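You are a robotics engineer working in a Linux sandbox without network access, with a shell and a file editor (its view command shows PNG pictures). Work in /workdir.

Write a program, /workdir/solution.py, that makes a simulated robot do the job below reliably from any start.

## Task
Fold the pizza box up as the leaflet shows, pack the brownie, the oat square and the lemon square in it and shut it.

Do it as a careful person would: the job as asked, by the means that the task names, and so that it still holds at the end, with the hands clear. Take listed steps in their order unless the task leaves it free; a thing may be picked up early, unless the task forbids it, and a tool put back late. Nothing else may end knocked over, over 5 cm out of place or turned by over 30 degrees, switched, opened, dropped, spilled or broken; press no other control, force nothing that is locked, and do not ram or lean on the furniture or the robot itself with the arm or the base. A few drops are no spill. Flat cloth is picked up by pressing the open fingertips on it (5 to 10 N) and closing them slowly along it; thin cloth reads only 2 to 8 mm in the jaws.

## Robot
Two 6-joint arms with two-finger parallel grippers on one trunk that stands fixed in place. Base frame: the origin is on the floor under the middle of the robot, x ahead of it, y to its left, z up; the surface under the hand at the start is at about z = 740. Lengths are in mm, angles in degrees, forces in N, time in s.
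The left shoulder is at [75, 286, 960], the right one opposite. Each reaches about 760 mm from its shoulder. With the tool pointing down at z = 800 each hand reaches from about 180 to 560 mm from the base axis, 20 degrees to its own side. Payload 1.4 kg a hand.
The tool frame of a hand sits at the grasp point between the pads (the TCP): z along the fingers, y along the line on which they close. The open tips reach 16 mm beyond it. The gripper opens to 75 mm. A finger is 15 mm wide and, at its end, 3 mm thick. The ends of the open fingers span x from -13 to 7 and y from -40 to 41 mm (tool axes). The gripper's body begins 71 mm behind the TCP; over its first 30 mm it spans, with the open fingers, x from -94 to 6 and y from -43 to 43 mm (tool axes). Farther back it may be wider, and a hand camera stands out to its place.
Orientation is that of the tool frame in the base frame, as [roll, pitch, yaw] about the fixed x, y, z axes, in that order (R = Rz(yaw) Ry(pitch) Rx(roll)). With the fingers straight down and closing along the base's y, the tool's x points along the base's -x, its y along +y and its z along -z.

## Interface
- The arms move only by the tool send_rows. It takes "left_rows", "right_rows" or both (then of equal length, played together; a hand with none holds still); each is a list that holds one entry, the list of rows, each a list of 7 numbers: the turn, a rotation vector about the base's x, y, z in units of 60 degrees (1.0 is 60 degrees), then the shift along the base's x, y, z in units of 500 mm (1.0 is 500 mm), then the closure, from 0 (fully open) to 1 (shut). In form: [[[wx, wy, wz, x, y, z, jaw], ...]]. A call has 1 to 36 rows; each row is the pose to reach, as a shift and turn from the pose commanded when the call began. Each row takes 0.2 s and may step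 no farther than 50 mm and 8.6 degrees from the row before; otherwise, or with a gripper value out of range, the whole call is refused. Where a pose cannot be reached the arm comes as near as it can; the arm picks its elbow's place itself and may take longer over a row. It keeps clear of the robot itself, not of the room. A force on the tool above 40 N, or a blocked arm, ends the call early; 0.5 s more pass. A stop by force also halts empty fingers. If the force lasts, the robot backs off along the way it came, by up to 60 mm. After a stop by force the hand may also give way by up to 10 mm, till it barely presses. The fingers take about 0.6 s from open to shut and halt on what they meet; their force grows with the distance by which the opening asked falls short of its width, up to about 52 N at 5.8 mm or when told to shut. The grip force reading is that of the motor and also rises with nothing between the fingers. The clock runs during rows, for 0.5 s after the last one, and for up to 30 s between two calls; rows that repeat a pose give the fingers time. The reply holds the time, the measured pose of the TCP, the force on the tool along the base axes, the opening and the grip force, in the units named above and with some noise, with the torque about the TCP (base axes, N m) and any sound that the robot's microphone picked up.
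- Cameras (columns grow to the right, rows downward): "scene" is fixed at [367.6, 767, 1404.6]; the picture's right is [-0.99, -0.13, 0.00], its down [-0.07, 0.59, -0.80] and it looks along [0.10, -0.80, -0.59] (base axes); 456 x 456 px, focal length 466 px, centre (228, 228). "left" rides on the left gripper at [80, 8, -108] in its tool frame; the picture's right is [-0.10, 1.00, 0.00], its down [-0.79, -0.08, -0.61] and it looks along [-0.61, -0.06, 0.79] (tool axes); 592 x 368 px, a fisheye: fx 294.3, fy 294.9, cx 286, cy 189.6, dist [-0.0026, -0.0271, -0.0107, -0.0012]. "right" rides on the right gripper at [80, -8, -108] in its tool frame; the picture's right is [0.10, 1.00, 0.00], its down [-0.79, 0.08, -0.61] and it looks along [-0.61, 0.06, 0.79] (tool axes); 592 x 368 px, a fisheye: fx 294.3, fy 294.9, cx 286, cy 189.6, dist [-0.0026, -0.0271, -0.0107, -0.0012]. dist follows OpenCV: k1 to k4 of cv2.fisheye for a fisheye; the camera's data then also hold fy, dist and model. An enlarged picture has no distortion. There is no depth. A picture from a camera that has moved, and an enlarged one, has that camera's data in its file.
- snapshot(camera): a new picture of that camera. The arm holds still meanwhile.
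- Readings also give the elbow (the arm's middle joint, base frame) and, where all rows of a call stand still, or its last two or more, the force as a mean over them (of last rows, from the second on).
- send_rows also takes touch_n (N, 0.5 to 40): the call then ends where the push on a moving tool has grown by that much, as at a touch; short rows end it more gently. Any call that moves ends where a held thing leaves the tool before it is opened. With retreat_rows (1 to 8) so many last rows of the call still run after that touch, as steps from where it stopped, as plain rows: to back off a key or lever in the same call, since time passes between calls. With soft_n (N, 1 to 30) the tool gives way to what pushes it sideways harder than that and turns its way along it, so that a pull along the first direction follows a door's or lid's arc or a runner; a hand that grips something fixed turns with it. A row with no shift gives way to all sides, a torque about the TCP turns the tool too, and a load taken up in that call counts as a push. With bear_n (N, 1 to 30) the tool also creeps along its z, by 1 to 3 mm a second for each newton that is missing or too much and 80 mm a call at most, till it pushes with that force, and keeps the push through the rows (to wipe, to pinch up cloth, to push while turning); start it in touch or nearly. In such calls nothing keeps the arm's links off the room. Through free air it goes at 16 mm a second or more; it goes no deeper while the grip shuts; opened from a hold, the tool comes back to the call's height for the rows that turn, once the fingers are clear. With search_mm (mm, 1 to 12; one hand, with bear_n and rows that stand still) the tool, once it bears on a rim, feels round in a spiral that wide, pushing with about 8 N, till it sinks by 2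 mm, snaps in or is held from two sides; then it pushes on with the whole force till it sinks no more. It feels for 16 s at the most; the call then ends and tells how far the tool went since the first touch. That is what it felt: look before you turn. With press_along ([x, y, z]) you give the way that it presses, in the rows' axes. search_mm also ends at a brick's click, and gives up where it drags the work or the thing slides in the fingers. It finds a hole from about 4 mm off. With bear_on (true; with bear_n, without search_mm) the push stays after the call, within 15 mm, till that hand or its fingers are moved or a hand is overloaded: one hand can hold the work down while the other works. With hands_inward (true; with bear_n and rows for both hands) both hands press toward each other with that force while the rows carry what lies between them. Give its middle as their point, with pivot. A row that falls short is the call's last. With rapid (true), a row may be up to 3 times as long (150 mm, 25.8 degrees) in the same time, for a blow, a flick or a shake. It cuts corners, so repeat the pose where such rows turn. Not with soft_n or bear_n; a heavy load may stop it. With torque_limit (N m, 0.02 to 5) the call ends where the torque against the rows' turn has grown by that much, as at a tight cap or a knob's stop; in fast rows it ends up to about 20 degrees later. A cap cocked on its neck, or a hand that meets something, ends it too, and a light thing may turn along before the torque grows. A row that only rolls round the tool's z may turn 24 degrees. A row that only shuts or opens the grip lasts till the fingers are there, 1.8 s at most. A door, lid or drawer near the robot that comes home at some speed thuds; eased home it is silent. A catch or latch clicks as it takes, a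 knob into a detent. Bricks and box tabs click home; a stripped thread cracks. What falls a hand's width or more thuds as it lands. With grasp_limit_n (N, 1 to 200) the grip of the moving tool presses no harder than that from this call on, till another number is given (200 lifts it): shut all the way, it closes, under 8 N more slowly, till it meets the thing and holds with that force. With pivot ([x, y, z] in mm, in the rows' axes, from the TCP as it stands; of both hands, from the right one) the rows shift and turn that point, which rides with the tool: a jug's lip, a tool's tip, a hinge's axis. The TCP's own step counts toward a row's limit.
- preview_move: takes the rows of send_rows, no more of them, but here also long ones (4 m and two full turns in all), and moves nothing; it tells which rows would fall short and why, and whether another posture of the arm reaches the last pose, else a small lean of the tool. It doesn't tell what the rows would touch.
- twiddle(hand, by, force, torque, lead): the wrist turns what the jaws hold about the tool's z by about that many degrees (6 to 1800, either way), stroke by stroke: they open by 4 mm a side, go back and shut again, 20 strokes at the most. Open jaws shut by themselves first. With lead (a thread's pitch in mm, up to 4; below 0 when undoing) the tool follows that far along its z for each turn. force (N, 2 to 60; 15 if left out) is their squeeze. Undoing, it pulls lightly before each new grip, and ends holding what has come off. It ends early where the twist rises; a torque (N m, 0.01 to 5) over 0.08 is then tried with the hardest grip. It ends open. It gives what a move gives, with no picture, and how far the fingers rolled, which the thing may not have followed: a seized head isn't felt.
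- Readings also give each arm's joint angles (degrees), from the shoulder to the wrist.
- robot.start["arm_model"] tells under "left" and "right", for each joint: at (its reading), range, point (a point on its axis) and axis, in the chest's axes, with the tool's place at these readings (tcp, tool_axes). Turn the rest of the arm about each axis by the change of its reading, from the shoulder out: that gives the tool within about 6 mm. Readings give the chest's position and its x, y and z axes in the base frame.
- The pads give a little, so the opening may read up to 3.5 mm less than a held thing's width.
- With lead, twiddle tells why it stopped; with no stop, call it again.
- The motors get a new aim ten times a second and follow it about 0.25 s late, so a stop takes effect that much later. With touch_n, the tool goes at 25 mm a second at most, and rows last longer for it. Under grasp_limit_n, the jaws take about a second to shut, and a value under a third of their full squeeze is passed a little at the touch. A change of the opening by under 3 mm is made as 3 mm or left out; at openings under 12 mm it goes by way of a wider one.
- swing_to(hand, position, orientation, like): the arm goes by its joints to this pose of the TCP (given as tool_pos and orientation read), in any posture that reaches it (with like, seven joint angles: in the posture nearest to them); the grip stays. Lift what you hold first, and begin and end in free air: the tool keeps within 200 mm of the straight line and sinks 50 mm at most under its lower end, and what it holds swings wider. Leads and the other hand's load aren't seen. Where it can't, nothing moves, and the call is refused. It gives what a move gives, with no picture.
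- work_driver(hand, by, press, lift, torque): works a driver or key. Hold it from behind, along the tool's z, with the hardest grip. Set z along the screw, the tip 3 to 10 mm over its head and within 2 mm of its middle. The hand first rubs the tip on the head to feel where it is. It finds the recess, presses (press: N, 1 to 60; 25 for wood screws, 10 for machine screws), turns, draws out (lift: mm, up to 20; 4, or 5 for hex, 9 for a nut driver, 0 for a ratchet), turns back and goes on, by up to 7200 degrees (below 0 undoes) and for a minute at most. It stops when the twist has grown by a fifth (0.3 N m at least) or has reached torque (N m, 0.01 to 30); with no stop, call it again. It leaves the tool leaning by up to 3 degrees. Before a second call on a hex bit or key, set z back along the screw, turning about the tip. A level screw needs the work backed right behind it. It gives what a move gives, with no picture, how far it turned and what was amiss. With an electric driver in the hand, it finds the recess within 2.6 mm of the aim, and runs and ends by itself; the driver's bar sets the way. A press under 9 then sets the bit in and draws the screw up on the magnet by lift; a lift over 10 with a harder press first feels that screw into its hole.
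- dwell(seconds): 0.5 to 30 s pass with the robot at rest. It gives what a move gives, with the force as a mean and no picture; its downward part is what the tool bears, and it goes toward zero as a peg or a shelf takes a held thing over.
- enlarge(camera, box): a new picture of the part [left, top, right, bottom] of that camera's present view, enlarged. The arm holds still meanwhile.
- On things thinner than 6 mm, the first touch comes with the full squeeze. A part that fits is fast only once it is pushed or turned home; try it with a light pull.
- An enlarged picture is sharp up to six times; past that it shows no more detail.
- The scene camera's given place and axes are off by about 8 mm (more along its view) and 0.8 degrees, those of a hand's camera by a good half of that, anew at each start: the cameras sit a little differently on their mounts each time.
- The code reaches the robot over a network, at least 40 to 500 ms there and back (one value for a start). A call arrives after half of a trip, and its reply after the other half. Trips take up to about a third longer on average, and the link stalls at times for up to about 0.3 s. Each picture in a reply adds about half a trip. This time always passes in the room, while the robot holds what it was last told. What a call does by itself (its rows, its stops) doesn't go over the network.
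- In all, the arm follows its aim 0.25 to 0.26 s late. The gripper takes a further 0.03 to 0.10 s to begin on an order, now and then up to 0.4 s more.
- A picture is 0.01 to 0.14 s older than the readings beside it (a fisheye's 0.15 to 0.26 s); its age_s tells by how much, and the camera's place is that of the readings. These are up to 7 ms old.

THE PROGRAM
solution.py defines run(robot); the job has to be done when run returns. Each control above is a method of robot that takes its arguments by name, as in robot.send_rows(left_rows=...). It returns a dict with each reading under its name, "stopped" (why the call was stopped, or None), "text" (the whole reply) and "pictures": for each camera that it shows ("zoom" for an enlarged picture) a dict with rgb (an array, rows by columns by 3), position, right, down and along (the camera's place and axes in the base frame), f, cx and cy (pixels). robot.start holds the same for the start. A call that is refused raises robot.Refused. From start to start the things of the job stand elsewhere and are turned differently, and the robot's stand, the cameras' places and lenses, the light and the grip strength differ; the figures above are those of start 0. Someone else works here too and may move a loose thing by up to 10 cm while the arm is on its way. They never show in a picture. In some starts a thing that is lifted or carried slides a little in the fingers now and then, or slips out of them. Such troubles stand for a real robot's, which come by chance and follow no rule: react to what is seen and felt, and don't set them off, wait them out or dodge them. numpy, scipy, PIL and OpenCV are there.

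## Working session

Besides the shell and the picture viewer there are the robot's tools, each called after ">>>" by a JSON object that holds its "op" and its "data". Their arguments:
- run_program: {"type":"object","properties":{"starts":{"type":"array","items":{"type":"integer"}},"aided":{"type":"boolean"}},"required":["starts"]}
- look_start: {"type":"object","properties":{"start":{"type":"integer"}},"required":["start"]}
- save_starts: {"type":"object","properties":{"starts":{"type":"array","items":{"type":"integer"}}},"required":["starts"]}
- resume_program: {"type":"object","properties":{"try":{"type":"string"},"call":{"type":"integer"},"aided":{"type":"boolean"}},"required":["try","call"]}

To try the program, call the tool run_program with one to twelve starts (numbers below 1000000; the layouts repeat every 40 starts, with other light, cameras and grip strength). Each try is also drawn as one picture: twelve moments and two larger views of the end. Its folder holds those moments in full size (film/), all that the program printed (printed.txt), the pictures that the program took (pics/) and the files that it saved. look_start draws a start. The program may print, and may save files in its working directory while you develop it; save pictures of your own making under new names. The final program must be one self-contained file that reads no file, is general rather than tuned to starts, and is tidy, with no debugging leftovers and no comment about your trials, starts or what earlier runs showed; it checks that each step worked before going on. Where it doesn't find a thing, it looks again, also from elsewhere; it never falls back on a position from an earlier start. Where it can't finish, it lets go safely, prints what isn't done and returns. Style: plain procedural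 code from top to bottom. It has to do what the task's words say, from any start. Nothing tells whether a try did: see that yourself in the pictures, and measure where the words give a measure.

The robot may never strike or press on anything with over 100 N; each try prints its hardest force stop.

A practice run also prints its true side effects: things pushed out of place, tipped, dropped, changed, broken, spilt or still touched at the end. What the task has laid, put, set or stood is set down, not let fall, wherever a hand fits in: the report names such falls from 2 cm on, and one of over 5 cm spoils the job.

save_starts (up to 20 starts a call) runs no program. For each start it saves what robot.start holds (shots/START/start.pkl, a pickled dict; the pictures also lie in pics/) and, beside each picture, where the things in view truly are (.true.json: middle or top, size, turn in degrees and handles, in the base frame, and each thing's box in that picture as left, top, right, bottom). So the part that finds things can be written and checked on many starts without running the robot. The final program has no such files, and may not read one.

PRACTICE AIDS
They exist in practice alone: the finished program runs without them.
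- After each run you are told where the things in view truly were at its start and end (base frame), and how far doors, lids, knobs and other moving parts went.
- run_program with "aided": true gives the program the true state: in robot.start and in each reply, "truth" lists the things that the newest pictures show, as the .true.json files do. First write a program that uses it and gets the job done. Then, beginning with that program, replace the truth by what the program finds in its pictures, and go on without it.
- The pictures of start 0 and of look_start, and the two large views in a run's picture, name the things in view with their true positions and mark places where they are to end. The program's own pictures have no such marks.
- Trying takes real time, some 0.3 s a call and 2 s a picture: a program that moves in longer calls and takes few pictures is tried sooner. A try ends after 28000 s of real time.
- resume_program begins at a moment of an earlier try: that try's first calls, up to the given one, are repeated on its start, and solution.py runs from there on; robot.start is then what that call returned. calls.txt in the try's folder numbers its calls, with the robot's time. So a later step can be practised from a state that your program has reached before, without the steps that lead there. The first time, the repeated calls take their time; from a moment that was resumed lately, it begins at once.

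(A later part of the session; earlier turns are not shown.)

```bash
cd /workdir && cat src/a_arm.py src/b_box.py
```

```text
"""Fold the pizza box as its leaflet shows, pack the three cakes in it and shut it.

Lengths are in mm, forces in N. The box frame has its origin on the table under the middle of the
box's floor, x across the box and y toward the lid.
"""
import cv2
import numpy as np
from scipy.ndimage import map_coordinates
from scipy.optimize import least_squares
from scipy.spatial import cKDTree
from scipy.spatial.transform import Rotation

HANDS = ('left', 'right')
OTHER = {'left': 'right', 'right': 'left'}
SIGN = {'left': 1, 'right': -1}
TABLE = 740.0
X_AXIS, Y_AXIS, UP = np.eye(3)
DOWN = np.diag([-1.0, 1.0, -1.0])
S = {}  # what is known just now: the robot, its arms, the box and the room round it


class Setback(Exception):
    """A move or a step did not go as planned."""


def sind(a):
    return np.sin(np.radians(a))


def cosd(a):
    return np.cos(np.radians(a))


def norm(v):
    return np.linalg.norm(v, axis=-1)


def rot(w):
    w = np.asarray(w, float)
    return Rotation.from_rotvec(w.reshape(-1, 3)).as_matrix().reshape(w.shape[:-1] + (3, 3))


def turn(axis, degrees):
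    return rot(np.radians(np.asarray(degrees, float))[..., None] * axis)


def rotvec(R):
    return Rotation.from_matrix(R.reshape(-1, 3, 3)).as_rotvec().reshape(R.shape[:-1])


def times(R, v):
    return (R @ np.asarray(v, float)[..., None])[..., 0]


def inverse(R):
    return np.swapaxes(R, -1, -2)


# ---------------------------------------------------------------- the arms

Q_ZERO = np.radians([0, 0, 90, 0, 90, 0])
Q_LOW = np.radians([-148, -88, 2, -88, 2, -118])
Q_HIGH = np.radians([173, 118, 175, 88, 178, 118])
JOINTS = np.array([[60, 0, 919.1], [80, 0, 960], [80, 0, 1224], [325, 0, 1284], [399, 0, 1284], [434.3, 0, 1284]])
TCP = np.array([565.3, 0, 1240])
TOOL = np.array([[0, 0, 1.0], [0, 1, 0], [-1, 0, 0]])
TIP = np.array([0, 0, 14.0])  # the fingertips in the tool frame
MASSES = [(1, 1.24, (80, 0, 1092)), (2, 0.85, (202.5, 0, 1254)), (3, 0.46, (362, 0, 1284)),
          (4, 0.35, (434.3, 0, 1284)), (5, 0.7, (480.3, 0, 1280))]  # link, kg, place
STIFFNESS = np.array([80, 80, 80, 10, 10, 10.0])  # N m per radian
FRICTION = np.radians([0.3, 0.85, 0.55, 0.3, 0.45, 0.45])  # how far the joints trail their command


def links(hand, q):
    """Turn and shift of each link, and the point and direction of each joint's axis."""
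    s = SIGN[hand]
    axes = np.array([[0, 0, -s], [0, 1, 0], [0, 1, 0], [0, 1, 0], [0, 0, s], [-s, 0, 0]], float)
    turns = rot((q - Q_ZERO)[..., None] * axes)
    R, t, out = np.eye(3), np.array([0, 300.0 * s, 0]) + 0 * q[..., :3], []
    for i in range(6):
        point = R @ JOINTS[i] + t
        R = R @ turns[..., i, :, :]
        t = point - R @ JOINTS[i]
        out.append((R, t, point, R @ axes[i]))
    return out


def forward(hand, q):
    R, t = links(hand, q)[5][:2]
    return R @ TCP + t, R @ TOOL


def backward(hand, p, R):
    """Joint angles for a tool pose, and their margin to the limits in degrees (below 0: out of reach)."""
    s = SIGN[hand]
    c = p + R @ [-44, 0, -166.3] - [60, 300 * s, 960]
    az = np.arctan2(c[..., 1], c[..., 0])
    ca, sa = np.cos(az)[..., None], np.sin(az)[..., None]
    M = R @ TOOL.T
    m0, m1 = ca * M[..., 0, :] + sa * M[..., 1, :], ca * M[..., 1, :] - sa * M[..., 0, :]
    pitch = (np.arctan2(-M[..., 2, 0], m0[..., 0]) + np.pi / 2) % (2 * np.pi) - np.pi / 2
    r, z = np.hypot(c[..., 0], c[..., 1]) - 20 - 74 * np.cos(pitch), c[..., 2] + 74 * np.sin(pitch)
    d = np.hypot(r, z)
    upper = np.arctan2(r, z) - np.arccos(np.clip((264 ** 2 + d * d - 252.24 ** 2) / (528 * d), -1, 1))
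    fore = np.arctan2(r - 264 * np.sin(upper), z - 264 * np.cos(upper)) % (2 * np.pi) - np.radians(76.24)
    q = np.stack([-s * az, upper, fore - upper + np.pi / 2, pitch - fore,
                  np.pi / 2 + s * np.arcsin(np.clip(m1[..., 0], -1, 1)), -s * np.arctan2(-m1[..., 2], m1[..., 1])], -1)
    return q, np.minimum(np.degrees(np.minimum(q - Q_LOW, Q_HIGH - q)).min(-1), (514 - d) / 2)


def torques(L, point, force):
    """Joint torques (N m) of a force at a point."""
    return np.stack([(np.cross(axis, point - at) * force).sum(-1) for _, _, at, axis in L], -1) / 1000


def weight_torques(hand, q):
    L = links(hand, q)
    return sum(torques(L, L[i][0] @ c + L[i][1], -9.81 * m * UP) * (np.arange(6) <= i) for i, m, c in MASSES)


def misreading(hand, q):
    """True minus read joint angles: an offset, a bend under the arm's weight and play in the gears."""
    offset, bend, play = S['errors'][hand]
    tau = weight_torques(hand, q)
    return np.radians(offset + bend * tau + play * np.tanh(tau / 0.05))


def read_joints(hand):
    R = Rotation.from_euler('xyz', S['reply'][hand + '_orientation'], degrees=True).as_matrix()
    return backward(hand, np.array(S['reply'][hand + '_tool_pos']), R)[0]


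def true_pose(hand):
    q = read_joints(hand)
    return forward(hand, q + misreading(hand, q))


def opening(hand):
    return S['reply'][hand + '_gripper_width']


def take_over(hand, w):
    """Go on from where the arm is read to be."""
    q = read_joints(hand)
    S[hand] = dict(sent=q, aim=q + misreading(hand, q), lead=np.zeros(6), w=w, F=np.zeros(3), off=np.zeros(3))


# ---------------------------------------------------------------- moving

def pose(p, R, w=None, off=TIP, F=(0, 0, 0), n=0):
    """A waypoint: the tool's point `off` is at p and pushes with F; the jaws are w apart; n rows lead there."""
    return dict(p=np.array(p, float), R=R, w=w, off=np.array(off, float), F=np.array(F, float), n=n)


def on_box(way):
    c, R = S['place']
    return [dict(k, p=c + R @ k['p'], R=R @ k['R'], F=R @ k['F']) for k in way]


def tool_poses(way):
    return np.array([k['p'] - k['R'] @ k['off'] for k in way]), np.array([k['R'] for k in way])


def send(hand, Q, W, **options):
    """Play joint targets and openings as rows."""
    arm, rows = S[hand], []
    p, R = forward(hand, np.vstack([arm['sent'], Q]))
    parts = np.maximum(norm(np.diff(p, axis=0)) / 44, np.degrees(norm(rotvec(R[1:] @ inverse(R[:-1])))) / 7.8)
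    for a, b, w, m in zip(np.vstack([arm['sent'], Q]), Q, W, parts.astype(int) + 1):
        rows += [np.r_[a + (b - a) * (i + 1) / m, w] for i in range(m)]
    for first in range(0, len(rows), 36):
        chunk = np.array(rows[first:first + 36])
        (p0, R0), (p, R) = forward(hand, arm['sent']), forward(hand, chunk[:, :6])
        table = np.c_[np.degrees(rotvec(R @ R0.T)) / 60, (p - p0) / 500, np.clip(1 - chunk[:, 6] / 75, 0, 1)]
        S['reply'] = reply = S['robot'].send_rows(**{hand + '_rows': [table.tolist()]}, **options)
        arm['sent'], arm['w'] = chunk[-1, :6], chunk[-1, 6]
        if reply['stopped'] or 'out of reach' in reply['text']:
            take_over(hand, arm['w'] if arm['w'] == 0 else opening(hand))
            raise Setback(reply['stopped'] or 'the %s arm fell short' % hand)


def follow(hand, Q, W, push=0, wait=0, **options):
    """Take the arm through the true joint angles Q, allowing for misreading and friction."""
    arm, lead = S[hand], []
    for step in np.diff(np.vstack([arm['aim'], Q]), axis=0):
        arm['lead'] = np.clip(arm['lead'] + 3 * step, -FRICTION, FRICTION)
        lead.append(arm['lead'])
    arm['aim'] = Q[-1]
    Q = np.clip(Q - misreading(hand, Q) + lead + push, Q_LOW + 0.02, Q_HIGH - 0.02)
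    send(hand, np.vstack([Q] + [Q[-1]] * wait), list(W) + [W[-1]] * wait, **options)


def overshoot(hand, Q, point, force):
    """How far the soft joints must be aimed beyond Q to push with that force."""
    push = torques(links(hand, Q), point, force) / STIFFNESS
    return push * np.minimum(1, 100 / (norm(forward(hand, Q + push)[0] - forward(hand, Q)[0]) + 1e-9))[..., None]


def move(hand, way, step=30, swing=6.5, **options):
    """Go straight from waypoint to waypoint."""
    arm, rows = S[hand], []
    (p, R), w, F, off = forward(hand, arm['aim']), arm['w'], arm['F'], arm['off']
    for k in way:
        start, v = p + R @ k['off'], rotvec(k['R'] @ R.T)
        far = max(norm(k['p'] - start), norm(k['p'] - k['R'] @ k['off'] - p))
        n = k['n'] or int(max(far / step, np.degrees(norm(v)) / swing, norm(k['F'] - F) / 3.5)) + 1
        w = w if k['w'] is None else k['w']
        for t in np.arange(1, n + 1) / n:
            Rt, c = rot(v * t) @ R, start + (k['p'] - start) * t
            rows.append((c - Rt @ k['off'], Rt, w, c + Rt @ (off - k['off']) * (1 - t), F + (k['F'] - F) * t))
        p, R, F, off = rows[-1][0], rows[-1][1], k['F'], k['off']
    P, R, W, touch, forces = (np.array(column) for column in zip(*rows))
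    Q, margin = backward(hand, P, R)
    if margin.min() < -1:
        raise Setback('a pose is beyond the %s arm' % hand)
    arm['F'], arm['off'] = F, off
    follow(hand, Q, W, overshoot(hand, Q, touch, forces), **options)


def work(hand, way, **options):
    move(hand, on_box(way), **options)


def pushing(hand):
    """The force with which the tool pushes, from how far the joints stay behind their command."""
    q, trust = read_joints(hand), 1 / np.array([0.4, 1.3, 0.8, 0.1, 0.08, 0.08])
    p, R = forward(hand, q)
    J = torques(links(hand, q), p + R @ S[hand]['off'], np.eye(3)).T
    return np.linalg.lstsq(J * trust[:, None], STIFFNESS * (S[hand]['sent'] - q) * trust, rcond=None)[0]


# ---------------------------------------------------------------- the box

def mirrored(half):
    return half + [(-x, y) for x, y in half[::-1]]


def flipped(s, outline):
    return [(s * x, y) for x, y in outline]


# Each panel: its parent, a point of its crease, the way out from there and its outline, all as it lies flat.
PANELS = {'floor': (None, (0, 0), (0, 1), mirrored([(76.5, 81.6), (76.5, -81.6)])),
          'front wall': ('floor', (0, -81.6), (0, -1), mirrored([(76.3, -81.6), (76.3, -128.6)])),
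          'wall top': ('front wall', (0, -128.6), (0, -1), mirrored([(72.4, -128.6), (72, -135.3)])),
          'inner wall': ('wall top', (0, -135.3), (0, -1), mirrored([(72, -135.3), (69.6, -178.4)])),
          'back wall': ('floor', (0, 81.6), (0, 1), mirrored([(75.5, 128.9), (75.5, 81.6)])),
          'lid': ('back wall', (0, 128.9), (0, 1), mirrored([(72, 280.4), (72, 128.9)])),
          'lid flap': ('lid', (0, 280.4), (0, 1), mirrored([(54.8, 318.5), (66.4, 280.4)]))}
SIDE = {-1: 'left', 1: 'right'}
for s, name in SIDE.items():
    PANELS[name + ' side'] = ('floor', (76.5 * s, 0), (s, 0), flipped(
        s, [(76.5, 78.25), (121.9, 78.25), (121.9, -78.25), (76.5, -78.25)]))
    PANELS[name + ' front ear'] = (name + ' side', (0, -78.25), (0, -1), flipped(
        s, [(78.6, -78.25), (119.9, -78.25), (119.8, -117.2), (109.6, -136.9), (78.6, -136.9)]))
    PANELS[name + ' back ear'] = (name + ' side', (0, 78.25), (0, 1), flipped(
        s, [(78.7, 78.25), (78.7, 131.9), (110.5, 131.9), (120, 112.4), (120, 78.25)]))
    PANELS[name + ' lid wing'] = ('lid', (72 * s, 0), (s, 0), flipped(
        s, [(72, 273), (109.7, 258.1), (109.8, 176.7), (102.6, 162.3), (94.8, 150), (86.9, 141.1), (79, 135.9),
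            (72, 134.2)]))


def panel_frames(angles):
    """Turn and shift that take each panel from flat to its place in the box frame."""
    frames = {}
    for name, (parent, crease, out, _) in PANELS.items():
        R0, t0 = frames[parent] if parent else (np.eye(3), np.zeros(3))
        crease, R = np.array([*crease, 1.5]), turn(np.array([out[1], -out[0], 0.0]), angles.get(name, 0))
        frames[name] = (R0 @ R, t0 + R0 @ (crease - R @ crease))
    return frames


def spread(outline, step=8):
    """Points all over a panel."""
    P = np.array(outline, 'f4')
    grid = np.mgrid[P[:, 0].min():P[:, 0].max():step, P[:, 1].min():P[:, 1].max():step].reshape(2, -1).T
    points = [p for p in grid if cv2.pointPolygonTest(P, (float(p[0]), float(p[1])), False) > 0]
    for a, b in zip(P, np.roll(P, 1, 0)):
        points += list(np.linspace(a, b, int(norm(b - a) / step) + 2))
    return np.c_[points, np.full(len(points), 1.5)]


PANEL_POINTS = {name: spread(panel[3]) for name, panel in PANELS.items()}


def card_points(angles, skip=()):
    return np.vstack([PANEL_POINTS[name] @ R.T + t for name, (R, t) in panel_frames(angles).items() if name not in skip])


def to_box(p):
    return (p - S['place'][0]) @ S['place'][1]


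def from_box(p):
    return np.asarray(p, float) @ S['place'][1].T + S['place'][0]


# ---------------------------------------------------------------- keeping clear

# The arm as balls (x, y, z, radius): a finger and the gripper in the tool frame, the rest on its links.
FINGER = np.array([(0, 2, 8, 6), (-8, 5, -15, 13), (-15, 9, -44, 20), (-50, 10, -50, 15), (-82, 11, -56, 15)], float)
PALM = np.array([(-20, 22, -78, 24), (-68, 22, -78, 24), (-20, -22, -78, 24), (-68, -22, -78, 24), (-44, 0, -105, 32),
                 (-44, 0, -135, 32), (-44, 0, -166, 32), (92, 0, -120, 22), (20, 0, -118, 10), (55, 0, -119, 10)], float)
LIMBS = {3: np.array([(399, 0, 1319, 33), (399, 0, 1349, 33), (325, 0, 1284, 38), (362, 0, 1314, 38)], float),
         2: np.array([(x, 0, 1284, 35) for x in (275, 225, 175, 125, 80)], float),
         1: np.array([(80, 0, z, 40) for z in (1224, 1145, 1066)], float)}
RADII = np.vstack([FINGER, FINGER, PALM, *LIMBS.values()])[:, 3]
CELL, MAP_CORNER, MAP_SHAPE = 4.0, np.array([0, -700.0]), (250, 350)  # the map of the table


def balls(hand, q, w):
    L = links(hand, q)
    R, p = L[5][0] @ TOOL, L[5][0] @ TCP + L[5][1]
    finger = FINGER[:, :3] + np.asarray(w, float)[..., None, None] * [0, 0.5, 0] + 0 * p[..., None, :]
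    tool = np.concatenate([finger, finger * [1, -1, 1], PALM[:, :3] + 0 * p[..., None, :]], -2)
    limbs = [B[:, :3] @ inverse(L[i][0]) + L[i][1][..., None, :] for i, B in LIMBS.items()]
    return np.concatenate([tool @ inverse(R) + p[..., None, :]] + limbs, -2)


def on_map(distances, P):
    cell = np.clip(((P[..., :2] - MAP_CORNER) / CELL + 0.5).astype(int), 0, np.array(MAP_SHAPE) - 1)
    return distances[cell[..., 0], cell[..., 1]]


def off_body(hand, B):
    """Least distance of the balls from the robot's chest and shoulder."""
    d = np.minimum(np.hypot(np.maximum(B[..., 0] - 161, 0), np.maximum(B[..., 2] - 857, 0)),
                   np.hypot(B[..., 0] - 60, B[..., 1] - 300 * SIGN[hand]) - 57)
    return (d - RADII)[..., :-6].min(-1)


def room(hand, B):
    """Least distance of the balls from the robot's body, the table and the things on it."""
    d = B[..., 2] - TABLE - 3
    d[..., [0, 1, 5, 6]] = 999
    for distances, top in S['things']:
        d = np.minimum(d, np.hypot(on_map(distances, B), np.maximum(B[..., 2] - top, 0)))
    return np.minimum((d - RADII).min(-1), off_body(hand, B))


def off_card(B, angles=None, skip=()):
    """Least distance of the balls from the panels that stand up."""
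    P = card_points(angles or S['angles'], skip)
    P = np.vstack([from_box(P[P[:, 2] > 8]), np.zeros(3)])
    return (np.minimum(cKDTree(P).query(B, distance_upper_bound=120)[0], 120) - RADII).min(-1)


def apart(B, other):
    """Least distance of the balls from those of the other arm, in any of its poses."""
    A, C = B.reshape(-1, 3).astype('f4'), other.reshape(-1, 3).astype('f4')
    d = np.sqrt(np.maximum((A * A).sum(1)[:, None] + (C * C).sum(1) - 2 * A @ C.T, 0))
    d -= np.tile(RADII, len(C) // len(RADII)).astype('f4')
    return (d.min(1).reshape(B.shape[:-1]) - RADII).min(-1)


def arm_now(hand):
    """The arm where it is and where it is aimed."""
    return balls(hand, np.array([S[hand]['aim'], S[hand]['sent']]), S[hand]['w'])


def reach(hand, way):
    """Joint angles, their margins and the balls along a way, and the balls where its forces aim the arm."""
    P, R = tool_poses(way)
    Q, margin = backward(hand, P, R)
    W = [k['w'] or 0 for k in way]
    push = overshoot(hand, Q, np.array([k['p'] for k in way]), np.array([k['F'] for k in way]))
    return Q, margin, balls(hand, Q, W), balls(hand, Q + push, W)


def between(points):
    return np.vstack([np.linspace(a, b, int(np.degrees(abs(b - a).max()) / 3.5) + 2)[1:]
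                      for a, b in zip(points[:-1], points[1:])])


def raised(hand, p, R, z):
    """Joint angles at the highest place up to z over a pose that the arm reaches."""
    Q, margin = backward(hand, p + np.linspace(0, max(z - p[2], 0), 9)[:, None] * UP, R + np.zeros((9, 1, 1)))
    return Q[max(np.cumprod(margin > 2).sum() - 1, 0)]


def travel(hand, target, load=0):
    """Go to a waypoint in free air by a route that keeps clear of everything; a load hangs that far down."""
    arm, dice = S[hand], np.random.default_rng(0)
    w = arm['w'] if target['w'] is None else target['w']
    start, end = forward(hand, arm['aim']), (target['p'] - target['R'] @ target['off'], target['R'])
    goal, margin = backward(hand, *end)
    if margin < -1:
        raise Setback('a pose is beyond the %s arm' % hand)
    other, best = arm_now(OTHER[hand]), (-np.inf, None)
    for attempt in range(160):
        heights = [0, 860, 900, 950][attempt] + np.zeros(2) if attempt < 4 else dice.uniform(800, 1000, 2)
        a, b = raised(hand, *start, heights[0]), raised(hand, *end, heights[1])
        middle = (a + b) / 2 + (attempt > 3) * dice.normal(0, [0.3, 0.35, 0.25, 0.3, 0.25, 0.2])
        Q = between([arm['aim'], a, np.clip(middle, Q_LOW + 0.1, Q_HIGH - 0.1), b, goal])
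        B = balls(hand, Q, max(w, arm['w']))
        tips = forward(hand, Q)[0][:, 2] - 14 - load - TABLE
        clear = np.min([room(hand, B) * 2, off_card(B - load * UP) * 1.5, apart(B, other) - 5, tips], 0)
        score = clear.min() - min(clear[0], clear[-1], 30)
        if score > best[0]:
            best = (score, Q)
        if score > -3:
            break
    if best[0] < -20:
        raise Setback('no clear way for the %s arm' % hand)
    p, R = forward(hand, np.vstack([arm['aim'], best[1]]))
    cost = np.cumsum(np.maximum(norm(np.diff(p, axis=0)) / 38, np.degrees(norm(rotvec(R[1:] @ inverse(R[:-1])))) / 7.2))
    at = np.linspace(0, cost[-1], int(cost[-1]) + 2)[1:]
    Q = np.array([np.interp(at, np.r_[0, cost], np.r_[first, column]) for first, column in zip(arm['aim'], best[1].T)]).T
    arm['F'], arm['off'] = np.zeros(3), target['off']
    follow(hand, Q, [w] * len(Q))


def park(hand):
    travel(hand, pose([280, 340 * SIGN[hand], 950], DOWN, 75))
```

```bash
cd /workdir && cat src/e_fold.py src/z_dev.py tmp/main.py dev/mk.sh dev/show.sh
```

```text
# ---------------------------------------------------------------- folding

LEANS = np.array([turn(UP, a) @ turn(Y_AXIS, lean) @ turn(UP, spin - a) @ DOWN for lean in (0, 15, 28, 40, 50)
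                  for a in (range(0, 360, 30) if lean else [0]) for spin in range(0, 360, 30)])


def flap_grip(crease, inward, length, side, pitch=0):
    """How a hand stands astride a flap: `side` tells which finger is the inner one."""
    inward = np.array([*inward, 0.0])
    R = np.array([np.cross(inward * side, -UP), inward * side, -UP]).T @ turn(Y_AXIS, pitch)
    return dict(crease=np.array([*crease, 1.5]), inward=inward, length=length, side=side, R=R, heel=-4 * np.sign(pitch))


def astride(g, a, z, tilt, span, w, press=0, along=0, finger=1, n=0):
    """The inner fingertip (finger -1: the outer) a inside the crease and z over it; a tilt lifts the outer one."""
    return pose(g['crease'] + a * g['inward'] + z * UP, turn(np.cross(UP, g['inward']), tilt) @ g['R'], w,
                (g['heel'], finger * g['side'] * (span / 2 + 1), 14), along * g['inward'] - press * UP, n)


def ratchet(hand, g, tilts=(30, 45, 48), goal=26):
    L, a, level = g['length'], 13, -4.5
    wide = L + 16
    travel(hand, on_box([astride(g, a, 60, level, wide, wide)])[0])
    work(hand, [astride(g, a, 12, level, wide, wide), astride(g, a, 1.5, level, wide, wide, n=2),
                astride(g, a, 1.5, level, wide, wide, 17, 2)])
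    rep('press', hand)
    done, span = 0, L
    for attempt in range(7):
        work(hand, [astride(g, a, 1.5, level, span + a - 3, 0, 17, 2)], wait=6, grasp_limit_n=9)
        rep('squeeze', hand)
        span, a, tilt = opening(hand), 4, tilts[done]
        work(hand, [astride(g, a, 1.5, tilt, span, 0, 17)], swing=5)
        rep('tilt', hand)
        done += sum(true_angles()[n] for n in g['names']) > tilt - 8
        if done == len(tilts):
            break
        work(hand, [astride(g, a, 1.5, tilt, wide - 4, wide - 4, 17, n=2), astride(g, a, 1.5, level, wide - 4, None, 17)])
        span = min(span, L)
    work(hand, [astride(g, a, 1.5, tilt, wide, wide, 17, n=3), astride(g, a, 1.5, tilt - 10, wide, None, 5),
                astride(g, 15, 10, 10, wide, None), astride(g, 25, 20, 2, 75, 75, n=3)])
    rep('back', hand)


def stroke_way(g, start, end, top=42, press=17):
    L = g['length']
    a = min(68 - L * cosd(start), L + 11)

    def point(angle, r):
        return np.array([-r * cosd(angle) - 1.5 * sind(angle), r * sind(angle) - 1.5 * cosd(angle)])

    def polar(v):
        return norm(v), np.degrees(np.arctan2(v[1], -v[0]))

    last = min(end, 90 + top)
    (d0, e0), (d1, e1) = polar(point(start, L) - [a, 1.5]), polar(point(last, L) - [a, 1.5])
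    first_depth, last_depth = d0 * sind(e0 - 2), max(8, d1 * sind(e1 - top))
    way = [astride(g, a, 55, 2, 75, 75), astride(g, a, 10, 2, 75, 75), astride(g, a, 1.5, 2, 75, 75, n=2),
           astride(g, a, 1.5, 2, 75, 75, press)]
    for t in np.linspace(0, 1, int((last - start) / 6) + 1):
        d, e = polar(point(start + t * (last - start), L) - [a, 1.5])
        depth = first_depth + t * (last_depth - first_depth)
        w, tilt = np.sqrt(d * d - depth * depth) - 1, min(top, e - np.degrees(np.arcsin(depth / d)))
        way.append(astride(g, a, 1.5, tilt, w, w, press, 3))
    for i, angle in enumerate(np.linspace(last, end, int((end - last) / 4) + 1)[1:]):
        tip = point(angle, L - last_depth)
        d, e = polar(tip - [a, 3])
        w, tilt = d - 2, min(top, e)
        way.append(astride(g, *tip, tilt, w, w, min(24, press + (angle - last) / 1.5), 7 * (180 - angle) / 45, -1, 1 if i else 3))
    back = [astride(g, a, 1.5, tilt, w, w, 12), astride(g, a, 1.5, 12, 70, 70, 12, n=7), astride(g, a, 1.5, 12, 70, 70),
            astride(g, a, 55, 5, 70, 70)]
    return way, back


def stroke(hand, g, start, end):
    way, back = stroke_way(g, start, end)
    work(hand, way, wait=1, grasp_limit_n=40)
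    rep(f'fold {end}', hand)
    work(hand, back)
    rep('off', hand)


def drag(hand, at, to, yaw, R, press=11):
    start, c = on_box([pose([*at, 3], R, 60)])[0], np.array([*to, TABLE])
    end = pose(c + turn(UP, yaw) @ [*at, 3], turn(UP, yaw) @ R, 60)
    way = end['p'] - start['p']
    down, pull = -press * UP, 0.45 * press * way / max(norm(way), 8)
    travel(hand, dict(start, p=start['p'] + 70 * UP))
    move(hand, [dict(start, p=start['p'] + 10 * UP), start, dict(start, F=down)])
    move(hand, [dict(start, F=down + pull), dict(end, F=down + pull)], step=10, swing=2)
    move(hand, [dict(end, F=down, n=2), end, dict(end, p=end['p'] + 60 * UP)])
    setbox();rep('drag', hand)


def holds(hand, spots, angles, press):
    """Ways to press the blank down with shut fingers at one of the spots: score, point, turn and balls."""
    R, c = np.tile(LEANS, (len(spots), 1, 1)), np.repeat(from_box([(*s, 3) for s in spots]), len(LEANS), 0)
    Q, margin = backward(hand, c - R @ TIP, R)
    R, c, Q, margin = (v[margin > 6] for v in (R, c, Q, margin))
    B, aimed = balls(hand, Q, 0), balls(hand, Q + overshoot(hand, Q, c, -press * UP), 0)
    score = np.min([(margin - 3) * 3, room(hand, B) * 2, off_body(hand, aimed) * 2], 0)
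    for lift in (0, 25, 50):
        score[score > 10] = np.minimum(score[score > 10], 3 * off_card(B[score > 10] + lift * UP, angles))
    return [v[score > 10] for v in (score, c, R, B, aimed)]


def best_hold(options, other):
    score, c, R, B, aimed = options
    if not len(score):
        return -99, None, None
    gap = np.minimum(apart(B, other), apart(aimed, other)) - 15
    total = np.minimum(np.minimum(score, gap), 36) + 0.02 * (np.minimum(score, 60) + np.minimum(gap, 60))
    return total.max(), c[total.argmax()], R[total.argmax()]


def hold_down(hand, c, R, press):
    travel(hand, pose(c + 70 * UP, R, 0))
    move(hand, [pose(c + 10 * UP, R), pose(c, R), pose(c, R, F=-press * UP)], grasp_limit_n=20)


def lift_off(hand, height=80):
    p, R = forward(hand, S[hand]['aim'])
    move(hand, [pose(p + R @ TIP, R), pose(p + R @ TIP + height * UP, R)])


def ear_name(sx, sy):
    return SIDE[sx] + (' front ear' if sy < 0 else ' back ear')


def ear_way(sx, sy, flip, skew, end, start=-5):
    """Straddle an ear from above, clamp it, turn it about its crease and back, and let go."""
    def at(angle, z, w, lead=0, n=0):
        out, x = turn(UP, sx * sy * angle) @ [0, sy, 0], turn(UP, sx * sy * (angle + lead)) @ [0, sy * flip, 0]
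        return pose([78 * sx, 78.25 * sy, 21 + z] + out * (45 if flip > 0 else 34), np.array([x, np.cross(-UP, x), -UP]).T, w,
                    (0 if flip > 0 else -13, 0, 14), n=n)

    way = [at(start, 50, 45, skew), at(start, 0, 45, skew), at(start + skew, 0, 0, n=5)]
    way += [at(angle, 2, 0) for angle in np.linspace(start + skew, end, 8)[1:]]
    return way + [at(110, 2, 0), at(90, 2, 0), at(70, 1, 0), at(70, 1, 22, n=2), at(70, 50, 22)]


def plan_ear(hand, sx, sy):
    best = (-np.inf,)
    for flip, skew, end in [(f, s, e) for f in (-1, 1) for s in (0, 15, 30, 45) for e in (144, 134, 124)]:
        way = on_box(ear_way(sx, sy, flip, skew, end))
        Q, margin, B, _ = reach(hand, way)
        score = min(margin.min() * 6, room(hand, B).min() * 2, 36) - skew / 5 + (end - 144) / 2
        if score > best[0] and abs(np.diff(Q[:, 5])).max() < 2:
            best = (score, way, B, (flip, skew, end))
    return best


def fold_ear(sx, sy):
    best, spots = (-np.inf,), [(x, y) for x in (-35, 0, 35) for y in (-160, -112, -30, 0, 30, 112, 160)]
    for hand in HANDS:
        plan = plan_ear(hand, sx, sy)
        if plan[0] > max(best[0], 0):
            far = [s for s in spots if np.hypot(s[0] - 78 * sx, s[1] - 78 * sy) > 110]
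            score, c, R = best_hold(holds(OTHER[hand], far, S['angles'], 9), plan[2])
            if min(score, plan[0]) > best[0]:
                best = (min(score, plan[0]), hand, plan[1], c, R, plan[3])
    total, hand, way, c, R, kind = best
    say('ear',sx,sy,hand,round(total),kind,'hold',to_box(c),R[:,2])
    hold_down(OTHER[hand], c, R, 9)
    travel(hand, way[0])
    move(hand, way[1:10], grasp_limit_n=30)
    rep('turned', hand)
    move(hand, way[10:])
    rep('off', hand)
    park(hand)
    lift_off(OTHER[hand])
    park(OTHER[hand])


def tip_way(sx, lean, cam, angle):
    """Clamp a side wall, tip the tray onto its front strip, so that the table bends that, and set it down."""
    R = turn(X_AXIS, -lean) @ turn(UP, 90 * cam) @ DOWN
    grip, hinge = np.array([79.5 * sx, -15, 14]), np.array([0, -81.6, 0])

    def at(a, press):
        return pose(hinge + turn(X_AXIS, a) @ (grip - hinge), turn(X_AXIS, a) @ R, 0, F=-press * UP)

    up = [at(a, 4) for a in np.linspace(0, angle, 7)[1:]]
    return ([pose(grip + 65 * UP, R, 45), pose(grip, R, 45), pose(grip, R, 0, n=5)] + up,
            up[-2::-1] + [at(0, 0), pose(grip, R, 35, n=3), pose(grip + 65 * UP, R, 35)])


def strip_point(front, top, r):
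    """(y, z) on the outer face of the inner wall, r from its crease, with the front wall and the top folded so far."""
    def along(a):
        return np.array([-cosd(a), sind(a)])

    return [-81.6, 1.5] + 47 * along(front) + 6.7 * along(front + top / 2) + r * along(front + top) + 1.5 * along(front + top - 90)


def roll_way(cam, pitch, x, front, top):
    """Lift the front strip by its edge, push it up and over the ears, and pinch the double wall."""
    R = turn(Y_AXIS, pitch) @ turn(UP, 90 - 90 * cam) @ DOWN

    def at(y, z, w, finger, F=(0, 0), n=0):
        return pose([x, y, z], R, w, (-4 * np.sign(pitch) * cam, finger * cam * w / 2, 14), (0, *F), n)

    def against(a, b):
        return strip_point(a, b, 46) - [0, 14] if a + b < 90 else strip_point(a, b, 32)

    y, z = against(front, top)
    rise = [at(y - 12, z + 55, 70, -1), at(y - 12, max(z, 4), 70, -1), at(y, max(z, 4), 70, -1, (2.5, 0))]
    for a in np.linspace(front, 86, 9)[1:]:
        rise.append(at(*against(a, top + 0.35 * (a - front)), np.interp(a, [25, 60], [70, 45]), -1,
                       (np.interp(a, [20, 90], [3, 3.5]), np.interp(a, [20, 70], [1.5, 0]))))
    rise += [at(*against(65, 18), 45, -1), at(*against(42, 6), 45, -1), at(*against(42, 6) + [0, 55], 45, -1)]
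    over = [at(*against(42, 6) + [-14, 55], 4, 1, n=4), at(*against(42, 6) + [-14, 0], 4, 1)]
    over += [at(*against(a, b) - [5, 0], w, 1, (f, 0)) for a, b, w, f in ((55, 15, 8, 1), (68, 20, 24, 2), (80, 26, 40, 3), (90, 34, 56, 4))]
    over += [at(*strip_point(90, b, 32) - [4 * cosd(b), 0], 62, 1, np.array([cosd(b) + 0.1, -sind(b)]) * (2.5 + b / 18))
             for b in (48, 60, 72, 84, 96)]
    down = [at(*strip_point(90, b, 32), w, 1, (-g, -f), 2) for b, w, g, f in
            ((110, 62, 2, 8), (124, 56, 3, 8), (136, 42, 2, 8), (148, 30, 0, 7), (160, 21, 0, 5), (172, 14, 0, 4), (180, 8, 0, 3))]
    return rise, over, down


# ---- dev only
import pickle,time
np.set_printoptions(precision=1,suppress=True,linewidth=170)
LOG=[];OUT=[];TRUTH={};RESUME=None
def say(*a): OUT.append(' '.join(str(x) for x in a))
def note(r):
    TRUTH.update({t['name'].replace('pizza box ',''):t for t in r.get('truth',[])})
class Spy:
    def __init__(s,r): s.r=r;s.start=r.start;s.Refused=r.Refused
    def __getattr__(s,n):
        def f(**k):
            if LOG: LOG[-1][2]=state()
            r=getattr(s.r,n)(**k);LOG.append([n,r,None]);note(r)
            lines=[l for l in r['text'].split('\n') if l and not l.startswith(('left_','right_','chest','time','left joints','right joints','stops so'))]
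            if n=='send_rows' and lines: say('!!',len(LOG),' '.join(lines)[:170])
            return r
        return f
def state(): return {k:(dict(v) if isinstance(v,dict) and k!='reply' else v) for k,v in S.items() if k not in('robot','things','reply','views','free')}
def true_angles(): return {n:t['now'] for n,t in TRUTH.items() if 'now' in t}
def tr():
    b=TRUTH.get('pizza box')
    if not b: return ''
    return f"{b['centre'][0]:.0f},{b['centre'][1]:.0f},{b['yaw']:.0f}"+(f" t{b['tilt']:.0f} " if b.get('tilt') else ' ')+' '.join(''.join(w[0] for w in n.split())+f"{a:.0f}" for n,a in sorted(true_angles().items()) if abs(a)>.5 and (abs(a-SEEN.get(n,0))>1.5) and not SEEN.update({n:a}))
SEEN={}
def rep(tag,*hs):
    t=''
    for h in hs:
        p,R=true_pose(h);g,GR=forward(h,S[h]['aim']);off=S[h]['off'];BR=S['place'][1]
        f=lambda v:','.join(f'{x:.0f}' for x in v)
        t+=f" {h[0]} {f(to_box(g+GR@off))} e{f((p+R@off-g-GR@off)@BR)} F{f(pushing(h)@BR)} w{opening(h):.1f}"
    say(len(LOG),tag+t,'|',tr())
def setbox():
    b=TRUTH['pizza box'];S['place']=(np.array([*b['centre'][:2],740.]),turn(UP,b['yaw']));S['angles']=true_angles()
def zoom_at(P,mm):
    cam=S['scene'];d=from_box(P)-cam['position'];z=d@cam['along']
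    u=np.array([cam['cx']+cam['f']*(d@cam['right'])/z,cam['cy']+cam['f']*(d@cam['down'])/z]);r=cam['f']*mm/2/z
    u=np.clip(u,r,456-r)
    return S['robot'].enlarge(camera='scene',box=[int(b) for b in(u[0]-r,u[1]-r,u[0]+r,u[1]+r)])
CAL34={'left':np.array([[-0.03,0.05,-0.2,-0.85,0.97,-0.78],[0,-0.02,0.24,-0.05,-0.45,0],[0,0.01,-0.02,0.13,0.03,0.06]]),
 'right':np.array([[-0.91,0.57,-0.25,-0.35,-0.75,-1.6],[0,0.01,0.19,-0.15,-0.11,0.03],[0,0.06,-0.03,0.54,0.04,0.83]])}
def things34():
    S['things']=[]
    for a,b,r,top in(((389,345),(700,345),19,840),((446,-125),(407,-301),55,771)):
        m=np.ones(MAP_SHAPE,'u1');f=lambda p:tuple(int(v) for v in((np.array(p)-MAP_CORNER)/CELL)[::-1])
        cv2.line(m,f(a),f(b),0,int(r/2));S['things'].append((cv2.distanceTransform(m,cv2.DIST_L2,5)*CELL,top))
def run(robot):
    S['robot']=Spy(robot);S['reply']=robot.start
    if RESUME:
        d=f'/workdir/runs/{RESUME[0]}/';L=pickle.load(open(d+'log.pkl','rb'))[:RESUME[1]];S.update(pickle.load(open(d+'state.pkl','rb')))
        for t,r,st in L:
            LOG.append([t,{k:v for k,v in r.items() if k!='pictures'},st]);note(r)
            if 'left_tool_pos' in r: S['reply']=r
        if 'qg' in st['left']:
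            S['errors']=CAL34
            for h in HANDS: o=st[h];S[h]=dict(sent=o['q'],aim=backward(h,*o['goal'])[0],lead=o['ff'],w=75*(1-o['j']),F=o.get('F',np.zeros(3)),off=o.get('off',np.zeros(3)))
            for k in [k for k in S if k in('T','last','cal','Bp','BR','held')]: del S[k]
        else: S.update(st)
    else:
        note(robot.start);S['scene']=robot.start['pictures']['scene']
    try: main()
    except Exception as e:
        import traceback;say(traceback.format_exc()[-330:])
    finally:
        if LOG: LOG[-1][2]=state()
        pickle.dump(LOG,open('log.pkl','wb'));open('out.txt','w').write('\n'.join(OUT)+'\n')
        pickle.dump({k:v for k,v in S.items() if k!='robot'},open('state.pkl','wb'))
RESUME=('033_start34',95)
def flap(name,crease,inward,L,shifts):
    best=(-99,);t=np.cross(UP,[*inward,0])[:2]
    for side in(1,-1):
      for pitch in(0,12,-12,24,-24):
        for sh in shifts:
            g=flap_grip(np.array(crease)+t*sh,inward,L,side,pitch);g['names']=[name]
            way=[astride(g,13,60,-4.5,L+16,L+16),astride(g,13,1.5,-4.5,L+16,L+16,17),astride(g,4,1.5,48,L,L,17)]+stroke_way(g,39,115)[0]+stroke_way(g,72,160)[0]
            Q,m,B,_=reach('left',on_box(way));sc=min(m.min()*4,room('left',B).min()*2,off_card(B,None,[name]).min()*3,24)-abs(pitch)/3-abs(sh)/5
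            if sc>best[0]: best=(sc,g,side,pitch,sh,m.min())
    say(name,best[0],best[2:]);g=best[1]
    ratchet('left',g);setbox()
    for end in(115,132,160): stroke('left',g,true_angles()[name],end);setbox()
def main():
    things34();setbox()
    A=S['angles'];best=(-99,)
    H=holds('left',[(x,y) for x in(-35,-20,0,20) for y in(10,30,50)],A,20)
    for pitch in(10,22,35):
      for x in(10,35):
        ways=roll_way(-1,pitch,x,A['front wall'],A['wall top']+A['inner wall'])
        Q,m,B,_=reach('right',on_box(sum(ways,[])));hs,c,R=best_hold(H,B[8::2]);sc=min(m.min()*4,room('right',B).min()*2,hs)-pitch/10-x/20
        if sc>best[0]: best=(sc,ways,c,R,pitch,x)
    sc,ways,c,R,pitch,x=best
    say('roll',sc,pitch,x,to_box(c),R[:,2])
    hold_down('left',c,R,20);travel('right',on_box(ways[0])[0])
    work('right',ways[0][1:11],grasp_limit_n=200);rep('rise','right')
    work('right',ways[0][11:]);rep('back','right')
    work('right',ways[1][:6]);rep('up','right')
    work('right',ways[1][6:]);rep('over','right')
    work('right',ways[2][:3]);rep('down','right')
    work('right',ways[2][3:]);rep('down','right')
    k=ways[2][-1];work('right',[dict(k,w=0,n=3)]);rep('pinch','right')
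    work('right',[dict(k,w=35,F=np.zeros(3),n=3),dict(k,w=35,F=np.zeros(3),p=k['p']+70*UP)]);rep('off','right')
    park('right');lift_off('left');setbox()
    if S['angles']['inner wall']<75 and S['robot'].start: return
    drag('left',(0,40),(256,160),-90,turn(UP,90)@DOWN)
    if not S['robot'].start: S['place']=(np.array([256,160,740.]),turn(UP,-90));globals()['setbox']=lambda:0
    flap('lid flap',(0,280.4),(0,-1),38.1,(0,-20,20))
    flap('right lid wing',(72,212),(-1,0),37.8,(0,-15,15))
    flap('left lid wing',(-72,212),(1,0),37.8,(0,-15,15))
    travel('left',pose([300,180,930],DOWN,75));S['robot'].snapshot(camera='left');rep('end')
#!/bin/bash
cd /workdir; cat src/[a-y]_*.py src/z_dev.py tmp/main.py > solution.py
#!/bin/bash
# show.sh cols scale [skip]
cd /workdir; R=$(ls -dt runs/* | head -1); echo $R; cat $R/out.txt; F=$(ls $R/pics/*.png | grep -v /000_ | tail -n +${3:-1}); [ -n "$F" ] && dev/m.py tmp/a.png ${1:-3} ${2:-1} $F
```

```bash
cd /workdir && cat runs/035*/out.txt; ls runs/035*/ runs/035*/film; cat runs/035*/calls.txt | tail -15; ls start0 start0/pics; cat dev/m.py; cat dev/dry.py
```

```text
roll 32.56428048247432 35 35 [-20.  30.   3.] [-0.1 -0.2 -1. ]
99 rise r 35,-73,85 e1,9,0 F1,2,2 w45.1 | 398,146,-89 fw92 iw9 lbe61 lfe98 ls77 rbe73 rfe96 rs75 wt11
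100 back r 35,-153,112 e0,0,-0 F0,0,-0 w45.1 | 398,146,-89 fw44 iw1 lfe74 rfe72 wt1
101 up r 35,-68,82 e1,8,2 F-0,3,-0 w55.1 | 398,146,-89 fw95 iw10 lfe110 ls75 rfe108 wt13
102 over r 35,-44,51 e2,-2,7 F-3,2,-12 w62.2 | 398,146,-89 iw18 lfe118 ls78 rfe118 rs78 wt53
103 down r 35,-52,29 e8,-10,-18 F1,-2,-4 w42.5 | 398,146,-89 fw90 iw59 lfe90 ls90 rfe90 rs90 wt97
104 down r 35,-73,17 e9,-3,-5 F-3,1,-7 w9.2 | 398,146,-89 iw108 wt72
105 pinch r 35,-73,17 e8,-4,-5 F-3,1,-7 w8.5 | 398,146,-89 
106 off r 35,-73,87 e-0,4,2 F0,-1,1 w35.5 | 398,146,-89 wt70
runs/035_start34/:
calls.txt
film
film.png
log.pkl
out.txt
printed.txt
solution.py
state.pkl

runs/035_start34/film:
00_281s.png
01_281s.png
02_298s.png
03_298s.png
04_298s.png
05_315s.png
06_315s.png
07_333s.png
08_333s.png
09_333s.png
10_333s.png
11_333s.png
94 293.9 s enlarge
95 298.4 s send_rows
96 303.7 s send_rows
97 306.3 s send_rows
98 310.1 s send_rows
99 313.0 s send_rows
100 314.8 s send_rows
101 317.6 s send_rows
102 319.5 s send_rows
103 321.3 s send_rows
104 323.8 s send_rows
105 325.2 s send_rows
106 327.0 s send_rows
107 330.6 s send_rows
108 333.1 s send_rows
start0:
pics

start0/pics:
000_left.json
000_left.png
000_right.json
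000_right.png
000_scene.json
000_scene.png
#!/usr/bin/env python3
# usage: m.py out cols scale files...
import sys,numpy as np,os
from PIL import Image, ImageDraw
out,cols,scale=sys.argv[1],int(sys.argv[2]),float(sys.argv[3]); fs=sys.argv[4:]
ims=[Image.open(f).convert('RGB') for f in fs]
ims=[i.resize((int(i.width*scale),int(i.height*scale)),Image.LANCZOS) for i in ims]
w=max(i.width for i in ims);h=max(i.height for i in ims)
M=Image.new('RGB',(w*cols,h*((len(ims)+cols-1)//cols)))
for k,im in enumerate(ims):
    ImageDraw.Draw(im).text((3,3),os.path.basename(fs[k])[:-4],fill=(255,255,0))
    M.paste(im,(w*(k%cols),h*(k//cols)))
M.save(out)
#!/usr/bin/env python3
# dry run of solution.py's main with an ideal robot (needs RESUME)
import os,sys,re
src=open('/workdir/solution.py').read();os.chdir('/workdir/tmp');exec(src)
class Rb:
    Refused=Exception;start={};t=0
    def rep(s):
        r=dict(S['reply']);r['stopped']=None;r['text']='';r['truth']=[];r['pictures']={}
        return r
    def send_rows(s,**k):
        for h in HANDS:
            if h+'_rows' not in k: continue
            B=balls(h,S[h]['aim'],S[h]['w']);a=apart(B,arm_now(OTHER[h]));r=room(h,B);m=backward(h,*forward(h,S[h]['aim']))[1]
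            if a<28 or r<5 or m<2: say('   ?',len(LOG)+1,h,'margin',round(float(m)),'room',round(float(r)),'apart',round(float(a)))
            s.t+=.5+.2*len(k[h+'_rows'][0])
        return s.rep()
    def snapshot(s,**k): return s.rep()
    enlarge=snapshot
rep=lambda *a:None
rb=Rb();run(rb);print(open('out.txt').read(),'time',round(rb.t))
```

View /workdir/start0/pics/000_scene.png

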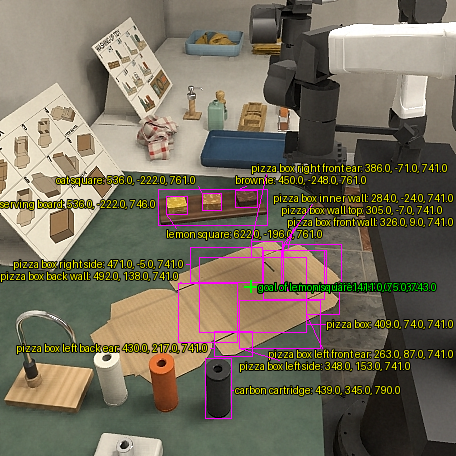

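```bash
cd /workdir && python3 -c "
import pickle
L=pickle.load(open('runs/035_start34/log.pkl','rb'))
for i in range(100,len(L)):
    n,r,st=L[i]
    T={t['name'].replace('pizza box ',''):t for t in r.get('truth',[])}
    print(i+1,n,{k:round(v['now'],1) for k,v in T.items() if 'now' in v and ('wall' in k or 'front' in k or 'side' in k)},r.get('right_gripper_width'),r.get('right_gripper_force'))
print(L[104][1]['text'])
for t in L[104][1]['truth']:
    if 'wall' in t['name'] or t['name']=='pizza box': print(t)
"; dev/m.py tmp/a.png 3 1 runs/035_start34/film/0[5-9]* runs/035_start34/film/11*
```

```text
101 send_rows {'inner wall': 10.5, 'wall top': 13.0, 'left side': 75.1, 'right front ear': 107.8, 'back wall': 0.2, 'front wall': 95.0, 'left front ear': 109.6, 'right side': 73.7} 55.1 0.0
102 send_rows {'wall top': 53.3, 'right front ear': 118.3, 'inner wall': 17.6, 'front wall': 95.1, 'left side': 77.6, 'back wall': 0.2, 'right side': 77.7, 'left front ear': 118.3} 62.2 0.0
103 send_rows {'right front ear': 89.6, 'front wall': 89.8, 'inner wall': 58.9, 'wall top': 97.4, 'left side': 90.0, 'back wall': 0.2, 'right side': 90.0, 'left front ear': 89.6} 42.5 1.1
104 send_rows {'right front ear': 89.8, 'inner wall': 107.8, 'front wall': 90.2, 'wall top': 72.4, 'left side': 89.2, 'back wall': 0.2, 'right side': 89.2, 'left front ear': 89.8} 9.2 10.2
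105 send_rows {'right front ear': 89.8, 'inner wall': 108.0, 'front wall': 90.3, 'wall top': 72.2, 'left side': 89.2, 'back wall': 0.2, 'right side': 89.2, 'left front ear': 89.8} 8.5 50.9
106 send_rows {'left side': 89.1, 'wall top': 69.6, 'back wall': 0.2, 'right front ear': 89.6, 'inner wall': 108.6, 'front wall': 89.8, 'right side': 89.0, 'left front ear': 89.6} 35.5 0.0
107 send_rows {'left side': 89.0, 'back wall': 0.2, 'right side': 89.0, 'inner wall': 108.5, 'left front ear': 89.6, 'front wall': 89.8, 'wall top': 69.6, 'right front ear': 89.6} 75.1 0.0
108 send_rows {'left side': 84.1, 'back wall': 0.2, 'right side': 83.9, 'inner wall': 63.0, 'left front ear': 82.5, 'right front ear': 82.3, 'front wall': 50.8, 'wall top': 49.8} 75.1 0.1
time: 325.2
left_tool_pos: [428.4, 167.8, 755.7]
left_orientation: [-164.5, -0.4, 150.5]
left_force: [-0.7, -0.2, 21.0]
left_mean force: [0.31, 0.36, 21.52]
left_ft_torque: [-0.09, -0.04, 0.03]
left_gripper_width: 0.0
left_gripper_force: 38.4
left_joint angles: [15.1, 53.7, 0.0, 80.3, 50.3, 75.1, -15.0]
left_elbow: [285.0, 239.0, 1116.1]
right_tool_pos: [316.3, 105.2, 773.6]
right_orientation: [179.5, 33.8, -90.5]
right_force: [0.3, -2.5, 5.5]
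right_mean force: [0.12, -2.4, 6.14]
right_ft_torque: [0.04, -0.09, 0.0]
right_gripper_width: 8.5
right_gripper_force: 50.9
right_joint angles: [53.6, 42.4, 0.0, 98.7, 10.6, 70.5, -31.1]
right_elbow: [178.2, -140.0, 1154.9]
right joints allow a turn about the tool's z of: [150.0, -80.0]
chest position: [-0.5, -0.2, 960.2]
chest axes: [[1.0, 0.0, 0.0004], [0.0, 1.0, 0.0002], [-0.0004, -0.0002, 1.0]]
{'name': 'pizza box', 'centre': [398.0, 146.0, 741.0], 'size': [153.0, 163.0, 3.0], 'yaw': -89.0, 'tilt': 0, 'foot_top_z': [740.0, 743.0]}
{'name': 'pizza box inner wall', 'centre': [323.0, 145.0, 767.0], 'handles': [[323.0, 145.0, 752.0]], 'moves': 'turns', 'axis': [-0.01, 1.0, 0.0], 'pivot': [323.0, 145.0, 791.0], 'now': 108.0, 'shut_open': [90.0, 0.0]}
{'name': 'pizza box front wall', 'centre': [317.0, 145.0, 765.0], 'moves': 'turns', 'axis': [-0.01, 1.0, 0.0], 'pivot': [317.0, 145.0, 741.0], 'now': 90.3, 'shut_open': [90.0, 0.0]}
{'name': 'pizza box wall top', 'centre': [320.0, 145.0, 790.0], 'moves': 'turns', 'axis': [-0.01, 1.0, 0.0], 'pivot': [317.0, 145.0, 788.0], 'now': 72.2, 'shut_open': [90.0, 0.0]}
{'name': 'pizza box back wall', 'centre': [504.0, 147.0, 742.0], 'moves': 'turns', 'axis': [0.01, -1.0, 0.0], 'pivot': [480.0, 147.0, 741.0], 'now': 0.2, 'shut_open': [90.0, 0.0]}
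```

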